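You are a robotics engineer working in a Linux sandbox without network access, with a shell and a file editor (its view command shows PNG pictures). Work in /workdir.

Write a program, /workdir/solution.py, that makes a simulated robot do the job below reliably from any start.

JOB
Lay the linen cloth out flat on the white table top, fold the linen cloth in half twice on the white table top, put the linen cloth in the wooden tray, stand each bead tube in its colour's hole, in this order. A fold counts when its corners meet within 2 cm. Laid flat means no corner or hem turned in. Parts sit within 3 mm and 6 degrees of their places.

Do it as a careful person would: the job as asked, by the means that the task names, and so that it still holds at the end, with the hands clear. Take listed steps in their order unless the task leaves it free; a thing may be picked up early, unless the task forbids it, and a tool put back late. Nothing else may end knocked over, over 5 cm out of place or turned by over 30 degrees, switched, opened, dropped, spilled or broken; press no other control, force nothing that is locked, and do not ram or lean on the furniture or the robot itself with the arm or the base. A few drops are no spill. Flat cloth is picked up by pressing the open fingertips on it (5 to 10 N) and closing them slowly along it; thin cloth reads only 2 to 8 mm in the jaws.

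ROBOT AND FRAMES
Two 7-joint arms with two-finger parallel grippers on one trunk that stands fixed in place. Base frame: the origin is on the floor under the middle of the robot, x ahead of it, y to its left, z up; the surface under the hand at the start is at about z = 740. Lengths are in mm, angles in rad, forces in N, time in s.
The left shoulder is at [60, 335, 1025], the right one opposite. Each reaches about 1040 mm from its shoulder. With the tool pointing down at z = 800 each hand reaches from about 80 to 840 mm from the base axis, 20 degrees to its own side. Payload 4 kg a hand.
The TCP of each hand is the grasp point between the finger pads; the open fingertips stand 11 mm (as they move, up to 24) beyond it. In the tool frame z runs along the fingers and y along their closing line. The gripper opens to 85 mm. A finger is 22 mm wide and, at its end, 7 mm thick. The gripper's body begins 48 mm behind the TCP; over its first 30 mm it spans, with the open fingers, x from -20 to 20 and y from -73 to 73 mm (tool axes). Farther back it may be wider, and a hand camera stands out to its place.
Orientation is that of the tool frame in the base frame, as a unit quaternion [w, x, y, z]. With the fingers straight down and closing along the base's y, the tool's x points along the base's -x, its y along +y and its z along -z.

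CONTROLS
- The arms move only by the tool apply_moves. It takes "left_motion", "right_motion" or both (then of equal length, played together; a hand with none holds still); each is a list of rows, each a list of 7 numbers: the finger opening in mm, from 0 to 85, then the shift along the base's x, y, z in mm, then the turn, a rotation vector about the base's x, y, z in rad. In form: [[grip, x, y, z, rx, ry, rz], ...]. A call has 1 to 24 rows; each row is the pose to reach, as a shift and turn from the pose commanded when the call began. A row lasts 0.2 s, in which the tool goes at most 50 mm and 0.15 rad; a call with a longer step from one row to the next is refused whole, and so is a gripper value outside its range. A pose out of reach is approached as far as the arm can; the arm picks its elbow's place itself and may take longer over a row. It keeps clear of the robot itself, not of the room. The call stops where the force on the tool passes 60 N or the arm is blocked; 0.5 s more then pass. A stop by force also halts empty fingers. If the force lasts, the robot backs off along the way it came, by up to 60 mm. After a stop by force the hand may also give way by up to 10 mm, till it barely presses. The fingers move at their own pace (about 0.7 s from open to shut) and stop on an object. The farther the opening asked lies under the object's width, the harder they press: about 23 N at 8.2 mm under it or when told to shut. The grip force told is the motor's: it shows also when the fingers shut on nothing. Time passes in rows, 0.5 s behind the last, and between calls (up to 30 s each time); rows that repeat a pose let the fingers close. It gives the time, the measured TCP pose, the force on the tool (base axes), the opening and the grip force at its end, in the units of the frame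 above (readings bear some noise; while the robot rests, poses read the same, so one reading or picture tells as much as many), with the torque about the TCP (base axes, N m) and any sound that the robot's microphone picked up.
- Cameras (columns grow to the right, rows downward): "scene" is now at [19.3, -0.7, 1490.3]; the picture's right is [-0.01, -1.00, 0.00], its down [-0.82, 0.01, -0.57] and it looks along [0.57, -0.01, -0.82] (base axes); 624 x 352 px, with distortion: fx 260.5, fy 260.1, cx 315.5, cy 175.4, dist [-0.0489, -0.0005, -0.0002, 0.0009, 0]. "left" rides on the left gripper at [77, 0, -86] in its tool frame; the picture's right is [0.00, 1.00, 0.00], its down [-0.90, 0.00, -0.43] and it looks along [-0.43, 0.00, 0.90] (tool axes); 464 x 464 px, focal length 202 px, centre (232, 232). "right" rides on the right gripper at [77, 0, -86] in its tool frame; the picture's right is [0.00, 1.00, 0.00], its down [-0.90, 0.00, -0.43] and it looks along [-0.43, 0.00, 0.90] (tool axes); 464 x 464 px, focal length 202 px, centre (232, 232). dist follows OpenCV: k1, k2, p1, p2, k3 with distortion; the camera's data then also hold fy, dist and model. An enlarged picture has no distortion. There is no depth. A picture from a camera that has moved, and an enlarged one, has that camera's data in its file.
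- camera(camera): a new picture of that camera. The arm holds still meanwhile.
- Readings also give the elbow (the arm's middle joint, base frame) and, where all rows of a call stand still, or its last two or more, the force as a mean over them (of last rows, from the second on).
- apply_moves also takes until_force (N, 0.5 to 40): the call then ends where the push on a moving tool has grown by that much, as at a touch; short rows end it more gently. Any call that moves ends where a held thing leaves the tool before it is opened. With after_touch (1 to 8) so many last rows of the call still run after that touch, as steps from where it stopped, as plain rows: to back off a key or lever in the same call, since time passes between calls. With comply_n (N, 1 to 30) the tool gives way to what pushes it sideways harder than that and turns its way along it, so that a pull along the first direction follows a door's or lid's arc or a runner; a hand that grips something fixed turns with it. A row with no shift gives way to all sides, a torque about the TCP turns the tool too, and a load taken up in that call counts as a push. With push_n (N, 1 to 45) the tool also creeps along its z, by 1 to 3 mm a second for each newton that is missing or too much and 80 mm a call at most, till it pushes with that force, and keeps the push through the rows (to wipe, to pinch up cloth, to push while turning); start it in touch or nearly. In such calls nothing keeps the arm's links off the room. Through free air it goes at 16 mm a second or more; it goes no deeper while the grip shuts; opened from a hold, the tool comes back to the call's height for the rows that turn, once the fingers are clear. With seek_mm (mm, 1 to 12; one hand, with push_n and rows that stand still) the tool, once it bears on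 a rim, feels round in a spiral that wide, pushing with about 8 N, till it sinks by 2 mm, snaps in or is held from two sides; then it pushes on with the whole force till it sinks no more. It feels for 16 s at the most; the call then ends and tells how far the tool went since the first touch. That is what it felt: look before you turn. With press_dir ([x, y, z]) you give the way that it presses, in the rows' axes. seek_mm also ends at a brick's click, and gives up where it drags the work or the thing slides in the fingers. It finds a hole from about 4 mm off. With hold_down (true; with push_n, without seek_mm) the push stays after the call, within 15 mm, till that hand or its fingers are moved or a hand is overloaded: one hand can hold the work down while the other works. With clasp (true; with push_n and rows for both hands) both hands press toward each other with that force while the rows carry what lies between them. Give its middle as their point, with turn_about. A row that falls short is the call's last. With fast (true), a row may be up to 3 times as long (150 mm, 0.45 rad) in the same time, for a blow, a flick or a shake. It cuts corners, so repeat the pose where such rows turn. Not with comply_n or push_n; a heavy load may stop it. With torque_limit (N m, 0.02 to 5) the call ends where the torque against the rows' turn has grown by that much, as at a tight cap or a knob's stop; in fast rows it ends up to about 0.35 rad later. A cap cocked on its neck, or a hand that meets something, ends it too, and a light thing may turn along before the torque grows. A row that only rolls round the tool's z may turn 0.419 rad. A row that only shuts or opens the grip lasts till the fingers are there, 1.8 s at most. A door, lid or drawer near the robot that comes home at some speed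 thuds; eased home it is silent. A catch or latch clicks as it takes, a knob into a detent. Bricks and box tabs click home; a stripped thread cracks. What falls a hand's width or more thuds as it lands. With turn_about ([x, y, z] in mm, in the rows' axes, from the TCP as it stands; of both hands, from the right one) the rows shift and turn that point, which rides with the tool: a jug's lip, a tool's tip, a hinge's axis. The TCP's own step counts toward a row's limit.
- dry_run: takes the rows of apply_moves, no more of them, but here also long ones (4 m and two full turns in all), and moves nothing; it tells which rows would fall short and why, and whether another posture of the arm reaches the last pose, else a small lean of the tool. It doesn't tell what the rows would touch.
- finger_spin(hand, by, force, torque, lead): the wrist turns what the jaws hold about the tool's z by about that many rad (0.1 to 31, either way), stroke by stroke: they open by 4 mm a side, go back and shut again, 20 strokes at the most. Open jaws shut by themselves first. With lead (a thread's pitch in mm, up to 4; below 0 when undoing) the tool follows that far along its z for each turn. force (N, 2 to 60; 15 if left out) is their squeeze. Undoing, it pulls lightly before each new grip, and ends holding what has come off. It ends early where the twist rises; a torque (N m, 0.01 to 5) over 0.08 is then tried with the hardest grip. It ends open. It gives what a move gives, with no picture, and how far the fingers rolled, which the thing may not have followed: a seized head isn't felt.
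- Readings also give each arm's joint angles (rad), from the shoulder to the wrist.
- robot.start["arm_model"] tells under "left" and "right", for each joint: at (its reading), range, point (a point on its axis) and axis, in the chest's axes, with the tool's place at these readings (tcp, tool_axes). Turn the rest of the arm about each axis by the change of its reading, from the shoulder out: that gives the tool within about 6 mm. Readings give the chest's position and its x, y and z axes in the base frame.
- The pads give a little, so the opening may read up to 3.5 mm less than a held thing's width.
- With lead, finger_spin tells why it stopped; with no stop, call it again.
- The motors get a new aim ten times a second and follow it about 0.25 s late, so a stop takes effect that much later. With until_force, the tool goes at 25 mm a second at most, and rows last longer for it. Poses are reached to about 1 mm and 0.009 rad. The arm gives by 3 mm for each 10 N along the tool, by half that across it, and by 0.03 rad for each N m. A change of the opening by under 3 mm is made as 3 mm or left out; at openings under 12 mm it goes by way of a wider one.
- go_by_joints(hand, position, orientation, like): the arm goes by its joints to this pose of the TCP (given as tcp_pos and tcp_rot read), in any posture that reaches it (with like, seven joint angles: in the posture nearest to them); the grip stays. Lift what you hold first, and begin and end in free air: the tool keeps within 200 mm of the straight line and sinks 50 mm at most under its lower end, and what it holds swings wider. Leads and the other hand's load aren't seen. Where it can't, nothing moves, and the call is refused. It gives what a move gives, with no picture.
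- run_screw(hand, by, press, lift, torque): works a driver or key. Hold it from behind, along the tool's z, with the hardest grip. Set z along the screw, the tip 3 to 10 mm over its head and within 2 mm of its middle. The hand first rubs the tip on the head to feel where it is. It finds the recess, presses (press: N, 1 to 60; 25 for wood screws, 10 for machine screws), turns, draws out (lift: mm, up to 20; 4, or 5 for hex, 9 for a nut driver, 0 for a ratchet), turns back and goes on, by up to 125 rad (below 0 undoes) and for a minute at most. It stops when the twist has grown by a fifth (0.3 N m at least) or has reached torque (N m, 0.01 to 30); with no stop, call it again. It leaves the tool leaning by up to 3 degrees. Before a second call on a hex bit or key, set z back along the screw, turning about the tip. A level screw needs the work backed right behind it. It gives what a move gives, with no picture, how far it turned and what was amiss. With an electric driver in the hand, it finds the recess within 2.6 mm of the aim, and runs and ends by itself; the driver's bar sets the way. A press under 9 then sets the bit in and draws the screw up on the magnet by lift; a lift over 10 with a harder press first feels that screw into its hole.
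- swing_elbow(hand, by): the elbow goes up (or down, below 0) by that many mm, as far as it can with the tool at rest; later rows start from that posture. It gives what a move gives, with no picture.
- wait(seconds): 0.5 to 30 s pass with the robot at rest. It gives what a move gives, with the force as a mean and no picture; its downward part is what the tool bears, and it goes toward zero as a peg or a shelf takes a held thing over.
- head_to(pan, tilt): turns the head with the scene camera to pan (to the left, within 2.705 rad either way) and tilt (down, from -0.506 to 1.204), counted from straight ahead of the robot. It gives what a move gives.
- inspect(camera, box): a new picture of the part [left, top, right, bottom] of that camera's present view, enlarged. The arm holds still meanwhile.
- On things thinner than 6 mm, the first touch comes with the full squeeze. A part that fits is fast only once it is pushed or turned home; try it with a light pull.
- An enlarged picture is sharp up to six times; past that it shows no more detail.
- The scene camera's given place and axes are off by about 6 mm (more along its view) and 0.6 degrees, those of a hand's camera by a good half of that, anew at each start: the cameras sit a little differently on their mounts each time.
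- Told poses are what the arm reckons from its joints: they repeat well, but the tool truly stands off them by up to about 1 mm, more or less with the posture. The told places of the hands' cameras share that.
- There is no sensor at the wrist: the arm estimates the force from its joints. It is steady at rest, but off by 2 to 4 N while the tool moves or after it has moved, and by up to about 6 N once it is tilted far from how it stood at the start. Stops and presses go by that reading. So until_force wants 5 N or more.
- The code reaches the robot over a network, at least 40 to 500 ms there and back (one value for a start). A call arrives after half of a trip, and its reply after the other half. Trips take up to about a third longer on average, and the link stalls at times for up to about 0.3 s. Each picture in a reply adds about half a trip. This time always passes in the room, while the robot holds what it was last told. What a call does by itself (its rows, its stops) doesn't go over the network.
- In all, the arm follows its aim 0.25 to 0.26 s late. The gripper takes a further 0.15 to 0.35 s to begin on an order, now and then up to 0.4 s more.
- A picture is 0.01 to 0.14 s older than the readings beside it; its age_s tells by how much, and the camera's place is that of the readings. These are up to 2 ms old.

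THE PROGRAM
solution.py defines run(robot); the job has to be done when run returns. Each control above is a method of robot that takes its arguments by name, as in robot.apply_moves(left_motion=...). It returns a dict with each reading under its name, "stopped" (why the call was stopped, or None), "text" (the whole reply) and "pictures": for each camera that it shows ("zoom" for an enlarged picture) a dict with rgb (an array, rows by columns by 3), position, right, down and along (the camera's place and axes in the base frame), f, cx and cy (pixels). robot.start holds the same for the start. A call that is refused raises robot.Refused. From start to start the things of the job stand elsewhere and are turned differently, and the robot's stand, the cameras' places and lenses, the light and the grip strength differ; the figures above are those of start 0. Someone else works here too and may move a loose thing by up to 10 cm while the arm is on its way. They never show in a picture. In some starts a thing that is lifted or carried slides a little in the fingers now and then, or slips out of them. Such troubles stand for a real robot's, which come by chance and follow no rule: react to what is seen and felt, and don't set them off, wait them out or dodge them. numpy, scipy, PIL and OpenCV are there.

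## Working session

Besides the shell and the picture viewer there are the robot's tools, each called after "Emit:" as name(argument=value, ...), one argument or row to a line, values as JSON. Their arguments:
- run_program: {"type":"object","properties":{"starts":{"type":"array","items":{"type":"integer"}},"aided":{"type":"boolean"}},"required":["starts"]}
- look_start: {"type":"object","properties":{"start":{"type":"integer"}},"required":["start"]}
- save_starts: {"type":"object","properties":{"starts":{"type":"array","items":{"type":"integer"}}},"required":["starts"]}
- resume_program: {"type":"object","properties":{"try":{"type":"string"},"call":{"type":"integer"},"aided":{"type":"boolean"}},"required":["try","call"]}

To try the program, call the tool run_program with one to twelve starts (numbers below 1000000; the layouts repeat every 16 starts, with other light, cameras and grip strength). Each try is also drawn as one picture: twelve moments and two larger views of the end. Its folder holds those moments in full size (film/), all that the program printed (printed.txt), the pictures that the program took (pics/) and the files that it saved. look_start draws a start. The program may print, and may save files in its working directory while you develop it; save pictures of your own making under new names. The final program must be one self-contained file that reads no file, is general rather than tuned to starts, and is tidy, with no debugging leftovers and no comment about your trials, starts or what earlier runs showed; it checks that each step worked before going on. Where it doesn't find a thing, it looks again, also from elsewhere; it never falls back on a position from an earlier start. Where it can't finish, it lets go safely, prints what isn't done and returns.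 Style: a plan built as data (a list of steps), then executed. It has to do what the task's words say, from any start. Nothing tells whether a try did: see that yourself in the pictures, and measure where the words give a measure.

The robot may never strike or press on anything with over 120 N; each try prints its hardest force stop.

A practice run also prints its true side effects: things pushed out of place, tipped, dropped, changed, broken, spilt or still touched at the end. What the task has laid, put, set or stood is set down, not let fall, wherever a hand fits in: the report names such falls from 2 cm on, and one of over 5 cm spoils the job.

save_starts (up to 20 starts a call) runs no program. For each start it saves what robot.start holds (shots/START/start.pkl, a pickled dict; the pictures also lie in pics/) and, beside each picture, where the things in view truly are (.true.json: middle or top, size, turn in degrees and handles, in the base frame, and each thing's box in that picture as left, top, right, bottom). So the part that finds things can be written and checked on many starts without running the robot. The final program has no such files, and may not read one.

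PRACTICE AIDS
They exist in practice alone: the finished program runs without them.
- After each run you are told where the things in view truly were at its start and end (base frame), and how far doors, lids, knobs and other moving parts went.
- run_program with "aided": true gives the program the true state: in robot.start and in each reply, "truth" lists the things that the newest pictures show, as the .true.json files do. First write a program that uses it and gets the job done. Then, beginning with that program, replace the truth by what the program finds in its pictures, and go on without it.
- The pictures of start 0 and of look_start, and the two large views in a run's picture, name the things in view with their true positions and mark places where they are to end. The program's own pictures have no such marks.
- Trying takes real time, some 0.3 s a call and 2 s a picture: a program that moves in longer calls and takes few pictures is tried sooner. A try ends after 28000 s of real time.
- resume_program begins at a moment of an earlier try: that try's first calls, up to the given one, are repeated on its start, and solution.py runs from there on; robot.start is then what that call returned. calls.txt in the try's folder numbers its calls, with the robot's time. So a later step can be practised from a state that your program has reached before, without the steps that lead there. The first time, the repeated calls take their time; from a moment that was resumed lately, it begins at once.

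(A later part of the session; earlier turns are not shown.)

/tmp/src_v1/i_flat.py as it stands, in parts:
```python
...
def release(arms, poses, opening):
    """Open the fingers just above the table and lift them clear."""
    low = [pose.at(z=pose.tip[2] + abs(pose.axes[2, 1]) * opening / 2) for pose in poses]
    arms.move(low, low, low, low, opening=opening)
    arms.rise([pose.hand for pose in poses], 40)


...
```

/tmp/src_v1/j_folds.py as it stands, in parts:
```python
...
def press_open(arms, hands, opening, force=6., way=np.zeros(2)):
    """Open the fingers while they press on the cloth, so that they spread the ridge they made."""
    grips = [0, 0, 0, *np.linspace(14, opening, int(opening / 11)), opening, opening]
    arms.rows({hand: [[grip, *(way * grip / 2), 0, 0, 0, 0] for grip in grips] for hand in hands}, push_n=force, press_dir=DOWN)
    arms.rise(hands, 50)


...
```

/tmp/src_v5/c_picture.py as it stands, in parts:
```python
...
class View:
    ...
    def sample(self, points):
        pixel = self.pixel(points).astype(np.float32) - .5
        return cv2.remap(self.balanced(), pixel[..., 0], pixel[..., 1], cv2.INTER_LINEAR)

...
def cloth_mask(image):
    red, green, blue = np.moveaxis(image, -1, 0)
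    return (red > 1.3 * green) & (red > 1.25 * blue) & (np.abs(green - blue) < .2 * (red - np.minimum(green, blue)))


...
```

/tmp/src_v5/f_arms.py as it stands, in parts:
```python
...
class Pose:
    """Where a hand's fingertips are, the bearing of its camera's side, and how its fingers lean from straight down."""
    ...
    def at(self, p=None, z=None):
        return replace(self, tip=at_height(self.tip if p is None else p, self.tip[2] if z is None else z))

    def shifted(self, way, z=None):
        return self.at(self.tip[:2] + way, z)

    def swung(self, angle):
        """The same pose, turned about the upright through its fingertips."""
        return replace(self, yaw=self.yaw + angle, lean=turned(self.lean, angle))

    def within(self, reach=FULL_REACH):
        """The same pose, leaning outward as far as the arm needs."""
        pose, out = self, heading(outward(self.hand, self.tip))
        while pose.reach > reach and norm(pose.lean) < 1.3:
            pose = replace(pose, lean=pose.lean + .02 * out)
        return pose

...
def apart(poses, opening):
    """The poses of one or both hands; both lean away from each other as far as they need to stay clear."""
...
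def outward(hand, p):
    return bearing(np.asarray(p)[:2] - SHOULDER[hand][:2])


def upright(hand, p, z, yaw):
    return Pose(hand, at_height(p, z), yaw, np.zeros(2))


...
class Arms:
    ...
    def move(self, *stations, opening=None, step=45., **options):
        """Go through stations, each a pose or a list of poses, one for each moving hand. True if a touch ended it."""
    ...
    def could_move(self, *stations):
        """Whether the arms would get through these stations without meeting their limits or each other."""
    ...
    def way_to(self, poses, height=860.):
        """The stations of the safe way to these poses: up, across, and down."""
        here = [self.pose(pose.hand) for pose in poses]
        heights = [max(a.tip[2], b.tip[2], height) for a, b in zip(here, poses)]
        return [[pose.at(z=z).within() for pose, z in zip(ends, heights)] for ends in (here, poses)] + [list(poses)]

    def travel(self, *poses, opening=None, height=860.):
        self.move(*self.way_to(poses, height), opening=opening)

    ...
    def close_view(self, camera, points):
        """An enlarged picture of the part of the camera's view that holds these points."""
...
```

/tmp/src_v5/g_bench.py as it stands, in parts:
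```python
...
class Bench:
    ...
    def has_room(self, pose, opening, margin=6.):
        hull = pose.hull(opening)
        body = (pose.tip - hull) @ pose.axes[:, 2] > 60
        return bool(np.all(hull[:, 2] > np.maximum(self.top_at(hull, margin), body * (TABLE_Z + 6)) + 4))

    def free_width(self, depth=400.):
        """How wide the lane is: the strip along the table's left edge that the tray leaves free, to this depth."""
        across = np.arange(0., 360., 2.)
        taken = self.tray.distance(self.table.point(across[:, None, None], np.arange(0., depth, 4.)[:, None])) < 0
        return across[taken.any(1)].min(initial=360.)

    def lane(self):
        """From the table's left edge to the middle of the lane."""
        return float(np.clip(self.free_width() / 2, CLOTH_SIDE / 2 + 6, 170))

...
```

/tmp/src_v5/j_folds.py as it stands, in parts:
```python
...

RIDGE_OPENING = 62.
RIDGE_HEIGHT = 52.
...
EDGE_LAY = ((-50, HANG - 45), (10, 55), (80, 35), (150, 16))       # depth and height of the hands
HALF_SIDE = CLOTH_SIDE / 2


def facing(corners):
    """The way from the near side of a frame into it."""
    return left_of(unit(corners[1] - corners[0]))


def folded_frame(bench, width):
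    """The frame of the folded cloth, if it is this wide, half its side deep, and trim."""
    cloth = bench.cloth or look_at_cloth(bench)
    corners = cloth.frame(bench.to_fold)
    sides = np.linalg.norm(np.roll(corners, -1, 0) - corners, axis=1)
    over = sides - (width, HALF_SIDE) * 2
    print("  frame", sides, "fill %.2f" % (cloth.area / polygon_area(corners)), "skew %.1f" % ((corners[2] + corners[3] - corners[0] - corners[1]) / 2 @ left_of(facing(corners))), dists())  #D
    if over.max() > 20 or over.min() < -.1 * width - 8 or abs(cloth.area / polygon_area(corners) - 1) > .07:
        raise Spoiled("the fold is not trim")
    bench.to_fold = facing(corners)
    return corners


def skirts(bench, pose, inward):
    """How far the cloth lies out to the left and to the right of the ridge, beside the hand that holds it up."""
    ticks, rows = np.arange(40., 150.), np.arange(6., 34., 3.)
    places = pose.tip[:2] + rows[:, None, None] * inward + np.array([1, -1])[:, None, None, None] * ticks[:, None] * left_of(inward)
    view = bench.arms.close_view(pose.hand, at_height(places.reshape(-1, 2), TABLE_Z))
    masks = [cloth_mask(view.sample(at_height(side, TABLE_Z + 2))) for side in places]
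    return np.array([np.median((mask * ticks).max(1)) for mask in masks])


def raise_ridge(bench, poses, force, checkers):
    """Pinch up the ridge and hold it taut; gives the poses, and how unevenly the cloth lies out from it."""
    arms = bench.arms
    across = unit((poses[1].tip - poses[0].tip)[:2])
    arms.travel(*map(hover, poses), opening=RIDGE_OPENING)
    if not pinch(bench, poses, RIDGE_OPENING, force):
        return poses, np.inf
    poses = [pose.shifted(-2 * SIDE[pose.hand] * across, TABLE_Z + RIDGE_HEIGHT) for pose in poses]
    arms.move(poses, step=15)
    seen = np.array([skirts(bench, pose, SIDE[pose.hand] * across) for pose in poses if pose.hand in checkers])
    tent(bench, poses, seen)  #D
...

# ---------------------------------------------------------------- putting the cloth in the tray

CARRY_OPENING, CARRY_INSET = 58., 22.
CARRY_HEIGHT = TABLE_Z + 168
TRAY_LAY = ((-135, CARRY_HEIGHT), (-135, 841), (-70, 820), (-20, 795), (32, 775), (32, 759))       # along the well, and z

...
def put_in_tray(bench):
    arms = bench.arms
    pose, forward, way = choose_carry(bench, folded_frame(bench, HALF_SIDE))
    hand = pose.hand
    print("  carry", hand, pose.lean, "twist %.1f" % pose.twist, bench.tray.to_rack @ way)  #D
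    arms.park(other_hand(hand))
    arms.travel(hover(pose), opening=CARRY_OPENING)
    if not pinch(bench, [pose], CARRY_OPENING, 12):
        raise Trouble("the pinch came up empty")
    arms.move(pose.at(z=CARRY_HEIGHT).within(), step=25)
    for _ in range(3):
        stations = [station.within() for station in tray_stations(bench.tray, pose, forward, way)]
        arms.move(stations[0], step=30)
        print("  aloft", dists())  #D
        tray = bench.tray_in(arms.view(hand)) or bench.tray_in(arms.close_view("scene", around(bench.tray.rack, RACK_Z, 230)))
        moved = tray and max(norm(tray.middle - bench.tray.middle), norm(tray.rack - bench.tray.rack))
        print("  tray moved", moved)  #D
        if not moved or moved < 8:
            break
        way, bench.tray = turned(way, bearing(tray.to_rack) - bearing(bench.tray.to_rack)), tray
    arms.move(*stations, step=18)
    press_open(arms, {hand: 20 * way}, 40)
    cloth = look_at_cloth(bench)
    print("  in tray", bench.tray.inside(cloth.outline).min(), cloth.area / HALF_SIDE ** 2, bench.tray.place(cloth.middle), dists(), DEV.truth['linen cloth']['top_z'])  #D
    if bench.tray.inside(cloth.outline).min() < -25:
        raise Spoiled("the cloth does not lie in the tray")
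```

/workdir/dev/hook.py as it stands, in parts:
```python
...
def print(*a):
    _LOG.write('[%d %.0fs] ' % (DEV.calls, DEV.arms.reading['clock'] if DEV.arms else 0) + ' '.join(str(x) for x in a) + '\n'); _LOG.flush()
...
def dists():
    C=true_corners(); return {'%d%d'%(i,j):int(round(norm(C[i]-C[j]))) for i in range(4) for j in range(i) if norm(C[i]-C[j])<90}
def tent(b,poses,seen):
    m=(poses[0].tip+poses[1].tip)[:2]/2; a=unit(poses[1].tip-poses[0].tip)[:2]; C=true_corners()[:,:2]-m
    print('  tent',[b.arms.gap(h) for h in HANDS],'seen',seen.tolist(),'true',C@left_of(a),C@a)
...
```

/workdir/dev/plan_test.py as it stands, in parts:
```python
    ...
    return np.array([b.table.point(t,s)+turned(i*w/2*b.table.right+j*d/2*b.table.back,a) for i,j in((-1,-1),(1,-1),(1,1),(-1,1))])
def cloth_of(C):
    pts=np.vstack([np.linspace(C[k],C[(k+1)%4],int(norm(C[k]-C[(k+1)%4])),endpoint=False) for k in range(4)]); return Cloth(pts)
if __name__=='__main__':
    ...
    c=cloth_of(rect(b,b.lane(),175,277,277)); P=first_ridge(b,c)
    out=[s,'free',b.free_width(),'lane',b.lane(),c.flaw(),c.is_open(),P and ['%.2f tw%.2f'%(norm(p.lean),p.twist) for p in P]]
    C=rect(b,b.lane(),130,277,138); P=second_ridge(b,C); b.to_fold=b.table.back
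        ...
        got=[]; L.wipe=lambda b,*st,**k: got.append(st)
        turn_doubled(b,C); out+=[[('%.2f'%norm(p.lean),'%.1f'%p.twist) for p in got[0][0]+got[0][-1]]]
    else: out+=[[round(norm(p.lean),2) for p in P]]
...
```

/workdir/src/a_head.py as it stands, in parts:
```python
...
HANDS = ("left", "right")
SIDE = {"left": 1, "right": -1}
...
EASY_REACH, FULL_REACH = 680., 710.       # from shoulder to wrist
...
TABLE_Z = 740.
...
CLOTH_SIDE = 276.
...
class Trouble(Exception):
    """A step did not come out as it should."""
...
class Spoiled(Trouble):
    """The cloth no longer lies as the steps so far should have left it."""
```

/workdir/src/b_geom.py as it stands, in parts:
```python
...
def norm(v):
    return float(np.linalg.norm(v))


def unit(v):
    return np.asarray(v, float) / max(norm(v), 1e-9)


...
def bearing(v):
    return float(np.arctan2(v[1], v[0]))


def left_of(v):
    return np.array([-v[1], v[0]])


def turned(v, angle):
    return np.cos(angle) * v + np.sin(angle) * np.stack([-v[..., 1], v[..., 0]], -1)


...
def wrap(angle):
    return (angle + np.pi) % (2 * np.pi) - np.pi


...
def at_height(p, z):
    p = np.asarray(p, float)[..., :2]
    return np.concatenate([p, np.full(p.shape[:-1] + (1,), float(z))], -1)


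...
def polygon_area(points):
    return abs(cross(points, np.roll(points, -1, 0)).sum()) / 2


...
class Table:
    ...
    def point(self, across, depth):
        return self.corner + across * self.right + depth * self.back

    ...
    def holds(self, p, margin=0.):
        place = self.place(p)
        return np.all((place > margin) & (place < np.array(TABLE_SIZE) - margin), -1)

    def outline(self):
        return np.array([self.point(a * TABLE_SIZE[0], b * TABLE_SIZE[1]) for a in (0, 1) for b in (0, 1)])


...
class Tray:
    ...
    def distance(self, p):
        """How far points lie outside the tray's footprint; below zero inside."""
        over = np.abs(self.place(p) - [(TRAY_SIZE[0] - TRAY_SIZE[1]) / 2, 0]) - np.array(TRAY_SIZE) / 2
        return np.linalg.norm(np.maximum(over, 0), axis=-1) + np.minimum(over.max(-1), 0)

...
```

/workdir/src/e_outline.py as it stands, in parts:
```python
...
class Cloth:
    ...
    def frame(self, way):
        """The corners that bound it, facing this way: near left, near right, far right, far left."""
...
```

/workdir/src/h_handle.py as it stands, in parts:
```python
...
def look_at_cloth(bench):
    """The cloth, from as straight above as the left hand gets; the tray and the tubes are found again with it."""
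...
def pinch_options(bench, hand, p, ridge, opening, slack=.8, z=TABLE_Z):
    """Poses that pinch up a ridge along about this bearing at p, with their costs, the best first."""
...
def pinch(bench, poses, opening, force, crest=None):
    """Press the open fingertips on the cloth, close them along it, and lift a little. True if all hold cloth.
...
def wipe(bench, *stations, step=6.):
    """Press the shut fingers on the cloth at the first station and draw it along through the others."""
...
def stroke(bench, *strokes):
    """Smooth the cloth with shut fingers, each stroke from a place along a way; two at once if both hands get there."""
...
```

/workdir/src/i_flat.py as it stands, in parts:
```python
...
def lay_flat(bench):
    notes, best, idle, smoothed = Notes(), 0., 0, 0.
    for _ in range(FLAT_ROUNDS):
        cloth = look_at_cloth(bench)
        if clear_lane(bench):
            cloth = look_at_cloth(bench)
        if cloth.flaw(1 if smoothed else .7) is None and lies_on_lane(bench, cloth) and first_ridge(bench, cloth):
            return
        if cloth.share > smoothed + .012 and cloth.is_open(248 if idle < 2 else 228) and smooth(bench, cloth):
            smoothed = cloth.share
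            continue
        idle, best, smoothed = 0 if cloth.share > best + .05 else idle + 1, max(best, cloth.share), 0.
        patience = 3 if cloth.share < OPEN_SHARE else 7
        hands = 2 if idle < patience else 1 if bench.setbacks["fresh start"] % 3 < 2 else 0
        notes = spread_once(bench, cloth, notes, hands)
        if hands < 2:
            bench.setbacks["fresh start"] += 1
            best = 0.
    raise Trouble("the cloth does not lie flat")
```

```bash
cd /workdir; python3 - <<'E'
p='/workdir/src/i_flat.py'; s=open(p).read(); s=s.replace("248 if idle < 2 else 228","248 if idle % 3 < 2 else 228"); open(p,'w').write(s)
p='/workdir/src/j_folds.py'; s=open(p).read()
a=s.index('RIDGE_OPENING = 62.'); b=s.index('# ---------------------------------------------------------------- putting')
s=s[:a]+'''HALF_SIDE = CLOTH_SIDE / 2
RIDGE_HEIGHT = 52.


@dataclass(frozen=True)
class Ridge:
    """How the ridge of a fold is pinched up."""
    opening: float
    force: float
    crest: float        # the smaller opening that starts the ridge, or 0
    skirt: float        # how far the cloth lies out beside it, at most, if the fingers took up all that they spanned
    checkers: tuple     # the hands that stand beside the cloth's corners

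    @property
    def hang(self):
        return (CLOTH_SIDE - self.opening) / 2

    @property
    def lay(self):
        """The depth and height of the hands as they draw the cloth over the table's edge."""
        return (-50, self.hang - 45), (10, 55), (80, 35), (self.hang + 43, 16)


FIRST_RIDGE = Ridge(40., 12., 0., 103., HANDS)
SECOND_RIDGE = Ridge(62., 14., 32., 95., ("right",))


def facing(corners):
    """The way from the near side of a frame into it."""
    return left_of(unit(corners[1] - corners[0]))


def folded_frame(bench, width):
    """The frame of the folded cloth, if it is this wide, half its side deep, and trim."""
    cloth = bench.cloth or look_at_cloth(bench)
    corners = cloth.frame(bench.to_fold)
    sides = np.linalg.norm(np.roll(corners, -1, 0) - corners, axis=1)
    over = sides - (width, HALF_SIDE) * 2
    tips = [corner.point for corner in cloth.corners if corner.angle < 110]
    split = max((norm(a - b) for a, b in permutations(tips, 2) if norm(a - b) < 80), default=0)
    print("  frame", sides, "fill %.2f split %d" % (cloth.area / polygon_area(corners), split), dists())  #D
    if over.max() > 17 or over.min() < -.1 * width - 8 or split > 24 or not .88 < cloth.area / polygon_area(corners) < 1.07:
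        raise Spoiled("the fold is not trim")
    bench.to_fold = facing(corners)
    return corners


def skirts(bench, pose, inward):
    """How far the cloth's corners lie out to the left and to the right of the hand that holds up the ridge's end."""
    ticks, rows = np.arange(40., 150.), np.arange(-20., 10., 2.)
    places = pose.tip[:2] + rows[:, None, None] * inward + np.array([1, -1])[:, None, None, None] * ticks[:, None] * left_of(inward)
    view = bench.arms.close_view(pose.hand, at_height(places.reshape(-1, 2), TABLE_Z))
    masks = [cloth_mask(view.sample(at_height(side, TABLE_Z + 2))) for side in places]
    return np.array([np.sort((mask * ticks).max(1))[-3] for mask in masks])


def raise_ridge(bench, ridge, poses):
    """Pinch up the ridge and hold it taut; gives the poses, and how unevenly the cloth lies out from it."""
    arms = bench.arms
    across = unit((poses[1].tip - poses[0].tip)[:2])
    arms.travel(*map(hover, poses), opening=ridge.crest or ridge.opening)
    if not pinch(bench, poses, ridge.opening, ridge.force, ridge.crest):
        return poses, np.inf
    poses = [pose.shifted(-2 * SIDE[pose.hand] * across, TABLE_Z + RIDGE_HEIGHT) for pose in poses]
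    arms.move(poses, step=15)
    seen = np.array([skirts(bench, pose, SIDE[pose.hand] * across) for pose in poses if pose.hand in ridge.checkers])
    tent(bench, poses, seen)  #D
    thick = max(map(arms.gap, HANDS)) - 5.5
    return poses, max(np.abs(seen[:, 0] - seen[:, 1]).max(), 1.3 * (seen.max() - ridge.skirt), 8 + 5 * thick if thick > 0 else 0)


def edge_lay(bench, ridge, hands_at, middle, swing, across):
    """The stations aloft, and those down over the table's edge; hands_at gives the poses for a place, a height and a swing."""
    front = bench.table.point(across, ridge.lay[0][0])
    aloft = [hands_at(middle + share * (front - middle), ridge.hang + 25, share * swing) for share in np.linspace(0, 1, 7)]
    return aloft, [hands_at(bench.table.point(across, depth), height, swing) for depth, height in ridge.lay]


def lay_over_edge(bench, ridge, hands_at, middle, swing, across):
    """Lay the ridge's cloth down doubled."""
    arms, table = bench.arms, bench.table
    aloft, low = edge_lay(bench, ridge, hands_at, middle, swing, across)
    beyond = ridge.lay[-1][0] + ridge.opening / 2
    try:
        arms.move(*aloft, aloft[-1], aloft[-1], step=35)
        arms.move(*low, step=22)
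    except Trouble as trouble:
        raise Spoiled(trouble) from trouble
    arms.move(*[low[-1]] * 3, opening=30)
    arms.move(hands_at(table.point(across, beyond + 10), 12, swing), hands_at(table.point(across, beyond + 20), 72, swing), step=15)
    bench.to_fold = table.back


def tolerance(bench, ridge):
    """How unevenly a ridge may lie: little at first, more after each one that had to be let go."""
    return min(9 + 2 * bench.setbacks[ridge], 15)


def first_ridge(bench, cloth):
    """The poses that pinch the flat cloth's middle line at its left and right sides, or None."""
    corners = cloth.frame(bench.table.back)
    ends = (corners[0] + corners[3]) / 2, (corners[1] + corners[2]) / 2
    poses = []
    for hand, end, other in zip(HANDS, ends, ends[::-1]):
        inward = unit(other - end)
        side = cloth.outline[np.linalg.norm(cloth.outline - end, axis=1).argmin()]
        options = pinch_options(bench, hand, end + (18 + (side - end) @ inward) * inward, bearing(inward), FIRST_RIDGE.opening, 0.)
        if not options:
            return None
        pose = options[0][1]
        poses.append(pose.shifted(np.clip(50 * pose.lean @ inward, -4, 6) * inward))
    return apart(poses, FIRST_RIDGE.opening)


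def fold_in_half(bench):
    arms, table = bench.arms, bench.table
    poses = bench.cloth and first_ridge(bench, bench.cloth)
    if not poses:
        raise Spoiled("the cloth has to be laid flat again")
    poses, uneven = raise_ridge(bench, FIRST_RIDGE, poses)
    if uneven > tolerance(bench, FIRST_RIDGE):
        bench.setbacks[FIRST_RIDGE] += 1
        arms.move([pose.at(z=TABLE_Z + 14) for pose in poses], step=12)
        press_open(arms, dict.fromkeys(HANDS, np.zeros(2)), FIRST_RIDGE.opening + 10)
        raise Spoiled("the ridge did not run along the cloth's middle")
    middle = (poses[0].tip + poses[1].tip)[:2] / 2

    def hands_at(place, height, swing):
        return [pose.swung(swing).at(place + turned(pose.tip[:2] - middle, swing), TABLE_Z + height).within() for pose in poses]

    swing = wrap(bearing(table.right) - bearing(poses[1].tip - poses[0].tip))
    lay_over_edge(bench, FIRST_RIDGE, hands_at, middle, swing, bench.lane())
    folded_frame(bench, CLOTH_SIDE)


def close_pair(middle, way, z, span):
    """Both hands close together on a ridge along this way, the left ahead, leaning apart and as the arms' reach asks."""
    def pair(extra):
        return [Pose(hand, at_height(middle + SIDE[hand] * way * span / 2, z), bearing(way), (lean + extra) * way)
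                for hand, lean in zip(HANDS, (-.2, .5))]
    return min(map(pair, np.arange(0, .36, .05)), key=lambda poses: max(FULL_REACH - 10, *(pose.reach for pose in poses)))


def second_ridge(bench, corners, margin=0.):
    """The poses that pinch the doubled cloth across its middle, at its hems and at its fold.

    None if they are out of reach, or if the right hand would have to pass under the left forearm.
    """
    hem, fold = (corners[0] + corners[1]) / 2, (corners[2] + corners[3]) / 2
    way, first, last = unit(fold - hem), 25., np.clip(norm(fold - hem) - 19, 120, 127)
    poses = close_pair(hem + way * (first + last) / 2, way, TABLE_Z, last - first)
    if wrap(bearing(way) - outward("left", poses[0].tip)) < .65 + .2 * margin:
        return None
    return poses if all(pose.reach < FULL_REACH - 12 * margin and bench.has_room(pose, SECOND_RIDGE.opening) for pose in poses) else None


def second_lay(bench, poses):
    """How the second ridge is taken to the table's edge: the arguments of edge_lay that follow the ridge."""
    table, along = bench.table, (poses[0].tip - poses[1].tip)[:2]
    swing = wrap(bearing(-table.right) - bearing(along))

    def hands_at(place, height, swing):
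        return [pose.within() for pose in close_pair(place, turned(unit(along), swing), TABLE_Z + height, norm(along))]

    def strain(across):
        low = [pose for depth in (0, 70, 130, 190) for pose in hands_at(table.point(across, depth), 12, swing)]
        return sum(norm(pose.lean) + 5 * (not bench.has_room(pose, 30)) for pose in low) + abs(across - 175) / 500

    across = min(np.arange(100, bench.free_width(230) - 85, 5), key=strain, default=100)
    return hands_at, (poses[0].tip + poses[1].tip)[:2] / 2, swing, across


def arms_get_through(bench, poses):
    aloft, low = edge_lay(bench, SECOND_RIDGE, *second_lay(bench, poses))
    return bench.arms.could_move(*bench.arms.way_to([*map(hover, poses)]), poses, *aloft, *low)


def turn_doubled(bench, corners, least):
    """Turn the doubled cloth by at least this much, and shift it, by its two ends, till both hands can get at its middle."""
    table, middle, moves = bench.table, corners.mean(0), []
    for angle in np.arange(least, 1.6, .13):
        for place in (table.point(across, depth) for across in range(110, 250, 10) for depth in range(110, 200, 10)):
            moved = place + turned(corners - middle, angle)
            rim = np.linspace(moved, np.roll(moved, 1, 0), 6)
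            if np.all(table.holds(moved, 4)) and bench.tray.distance(rim).min() > 10:
                moves.append((angle + norm(place - middle) / 150, angle, place, moved))
    for _, angle, place, moved in sorted(moves, key=lambda move: move[0]):
        paths = second_ridge(bench, moved, 1.) and turning_paths(bench, corners, place, angle)
        if paths:
            print("  turn %.2f" % angle, table.place(middle), table.place(place))  #D
            wipe(bench, *map(list, zip(*paths)), step=10.)
            bench.to_fold = turned(bench.to_fold, angle)
            return
    raise Spoiled("there is no place where both hands get at the doubled cloth")


def turning_paths(bench, corners, place, angle):
    """Each hand's poses as it draws its end of the doubled cloth round, or None if one has no room."""
    middle, shares, paths = corners.mean(0), np.linspace(0, 1, 7), []
    for hand, end in zip(HANDS, ((corners[0] + corners[3]) / 2, (corners[1] + corners[2]) / 2)):
        spoke = end - middle - 24 * unit(end - middle)
        places = [middle + share * (place - middle) + turned(spoke * (1 + .02 * share), share * angle) for share in shares]
        options = ([upright(hand, p, TABLE_Z, outward(hand, end) + twist + share * angle).within(700) for p, share in zip(places, shares)]
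                   for twist in sorted(np.arange(-2.2, 1.3, .2), key=lambda twist: abs(twist + angle / 2)))
        paths.append(next((path for path in options if all(bench.has_room(pose, 0) for pose in path)), None))
    return None if None in paths else paths


def draw_out_ends(bench, corners):
    """Stroke both ends of the doubled cloth outward, so that it lies at its full length."""
    along = unit(corners[1] - corners[0])
    slack = CLOTH_SIDE - norm(corners[1] + corners[2] - corners[0] - corners[3]) / 2
    stroke(bench, *((.55 * hem + .45 * fold - 28 * way, (slack / 2 + 3) * way)
                    for way, hem, fold in ((-along, corners[0], corners[3]), (along, corners[1], corners[2]))))


def fold_in_half_again(bench):
    arms, drawn_out = bench.arms, 0
    for _ in range(6):
        corners = folded_frame(bench, CLOTH_SIDE)
        poses = second_ridge(bench, corners)
        if poses is None:
            turn_doubled(bench, corners, 0.)
        elif norm(corners[1] - corners[0]) < CLOTH_SIDE - 5 - 4 * drawn_out:
            draw_out_ends(bench, corners)
            drawn_out += 1
        elif not arms_get_through(bench, poses):
            turn_doubled(bench, corners, .25)
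        else:
            break
    else:
        raise Spoiled("the doubled cloth does not lie ready")
    poses, uneven = raise_ridge(bench, SECOND_RIDGE, poses)
    if uneven > tolerance(bench, SECOND_RIDGE):
        bench.setbacks[SECOND_RIDGE] += 1
        low = [pose.at(z=TABLE_Z + 16) for pose in poses]
        arms.move(low, step=12)
        release(arms, low, 50)
        draw_out_ends(bench, corners + 24 * np.array([1, -1, -1, 1])[:, None] * unit(corners[1] - corners[0]))
        raise Trouble("the ridge did not run across the cloth's middle")
    lay_over_edge(bench, SECOND_RIDGE, *second_lay(bench, poses))
    folded_frame(bench, HALF_SIDE)


'''+s[b:]
s=s.replace("(32, 775), (32, 759))","(22, 775), (22, 759))")
s=s.replace('''    if not pinch(bench, [pose], CARRY_OPENING, 12):
        raise Trouble("the pinch came up empty")
''','''    if not pinch(bench, [pose], CARRY_OPENING, 12):
        raise Trouble("the pinch came up empty")
''')
open(p,'w').write(s)
E
sed -i 's/^def cloth_of(C):/class NoView:\n    def sample(s,p): return np.ones(p.shape)\ndef cloth_of(C):/; s/return Cloth(pts)/return Cloth(pts,NoView())/; s/c.is_open()/c.is_open(248)/; s/turn_doubled(b,C)/turn_doubled(b,C,0.)/' dev/plan_test.py; python3 dev/plan_test.py
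```

```text
  turn 1.56 [170. 130.] [170. 150.]
0 free 360.0 lane 170.0 None True ['0.27 tw0.87', '0.09 tw0.15'] [('0.06', '-0.8'), ('0.10', '-0.8'), ('0.00', '0.8'), ('0.50', '0.9')] carry left 0.00 tw 1.0 0.3 reach 700 0 0.6s
 moved [316.  292.5] [400. 280.]
  turn 0.65 [159. 130.] [170. 160.]
1 free 318.0 lane 159.0 None True ['0.00 tw-1.55', '0.00 tw0.85'] [('0.00', '-0.3'), ('0.00', '-0.4'), ('0.00', '0.4'), ('0.00', '0.3')] carry right 0.00 tw 0.7 1.3 reach 519 0 0.3s
  turn 1.56 [154. 130.] [190. 170.]
2 free 308.0 lane 154.0 None True ['0.30 tw0.76', '0.27 tw0.07'] [('0.10', '-0.8'), ('0.28', '-0.8'), ('0.00', '0.9'), ('0.58', '0.9')] carry left 0.00 tw 0.9 1.4 reach 544 1 0.3s
  turn 0.65 [146. 130.] [160. 150.]
3 free 292.0 lane 146.0 None True ['0.00 tw-1.48', '0.00 tw0.94'] [('0.00', '-0.4'), ('0.00', '-0.4'), ('0.00', '0.4'), ('0.00', '0.3')] carry right 0.05 tw 0.8 0.2 reach 711 0 0.3s
  turn 0.65 [153. 130.] [160. 150.]
4 free 306.0 lane 153.0 None True ['0.00 tw-1.56', '0.00 tw0.84'] [('0.00', '-0.3'), ('0.00', '-0.4'), ('0.00', '0.4'), ('0.00', '0.3')] carry right 0.00 tw 0.7 0.9 reach 694 0 0.3s
  turn 1.56 [161. 130.] [160. 150.]
5 free 322.0 lane 161.0 None True ['0.30 tw0.86', '0.12 tw0.14'] [('0.08', '-0.8'), ('0.12', '-0.8'), ('0.00', '0.8'), ('0.54', '0.9')] carry left 0.45 tw 1.0 -0.0 reach 706 0 0.4s
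  turn 0.65 [170. 130.] [170. 150.]
6 free 360.0 lane 170.0 None True ['0.00 tw-1.53', '0.00 tw0.91'] [('0.00', '-0.4'), ('0.00', '-0.4'), ('0.00', '0.4'), ('0.06', '0.3')] carry right 0.20 tw 0.8 -0.3 reach 693 0 0.4s
  turn 0.65 [149. 130.] [170. 170.]
7 free 298.0 lane 149.0 None True ['0.00 tw-1.57', '0.00 tw0.84'] [('0.00', '-0.3'), ('0.00', '-0.4'), ('0.00', '0.4'), ('0.00', '0.3')] carry left 0.00 tw 1.9 1.7 reach 634 1 0.2s
  turn 0.91 [145. 130.] [150. 160.]
8 free 290.0 lane 145.0 None True ['0.00 tw-1.67', '0.06 tw0.82'] [('0.00', '-0.4'), ('0.00', '-0.4'), ('0.00', '0.7'), ('0.32', '0.6')] carry left 0.00 tw -1.4 -1.4 reach 678 0 0.2s
  turn 0.78 [163. 130.] [160. 160.]
9 free 326.0 lane 163.0 None True ['0.00 tw-1.55', '0.06 tw0.94'] [('0.00', '-0.4'), ('0.00', '-0.4'), ('0.00', '0.5'), ('0.28', '0.4')] carry left 0.00 tw -1.3 -0.9 reach 707 1 0.2s
  turn 0.65 [150. 130.] [160. 150.]
10 free 300.0 lane 150.0 None True ['0.00 tw-1.57', '0.00 tw0.84'] [('0.00', '-0.3'), ('0.00', '-0.4'), ('0.00', '0.4'), ('0.00', '0.3')] carry right 0.10 tw 0.7 0.9 reach 714 -1 0.3s
  turn 0.52 [170. 130.] [170. 140.]
11 free 350.0 lane 170.0 None True ['0.00 tw-1.42', '0.00 tw0.93'] [('0.00', '-0.1'), ('0.00', '-0.2'), ('0.00', '0.4'), ('0.00', '0.3')] carry right 0.15 tw 0.8 -0.0 reach 712 0 0.3s
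  turn 0.39 [170. 130.] [190. 130.]
12 free 354.0 lane 170.0 None True ['0.00 tw-1.32', '0.00 tw1.00'] [('0.00', '-0.1'), ('0.00', '-0.2'), ('0.00', '0.3'), ('0.00', '0.2')] carry right 0.00 tw 0.9 1.3 reach 494 1 0.3s
 moved [318.1 256.6] [400. 280.]
  turn 1.56 [170. 130.] [200. 160.]
13 free 360.0 lane 170.0 None True ['0.24 tw0.78', '0.21 tw0.07'] [('0.06', '-0.8'), ('0.24', '-0.8'), ('0.00', '0.8'), ('0.54', '0.9')] carry left 0.00 tw 0.9 1.3 reach 497 0 0.5s
  turn 0.52 [153. 130.] [160. 140.]
14 free 306.0 lane 153.0 None True ['0.00 tw-1.35', '0.00 tw0.97'] [('0.00', '-0.1'), ('0.00', '-0.2'), ('0.00', '0.5'), ('0.00', '0.3')] carry right 0.00 tw 0.9 1.4 reach 652 0 0.2s
  turn 0.91 [146. 130.] [150. 160.]
15 free 292.0 lane 146.0 None True ['0.00 tw-1.67', '0.06 tw0.83'] [('0.00', '-0.4'), ('0.00', '-0.4'), ('0.00', '0.7'), ('0.32', '0.6')] carry left 0.00 tw -1.4 -1.3 reach 677 0 0.2s
[[ 23.3  22.8]
 [268.3  72.4]
 [216.7 327.2]
 [-28.3 277.6]] [[ 21.   30.2]
 [296.6  44.2]
 [282.6 319.8]
 [  7.  305.8]]
```

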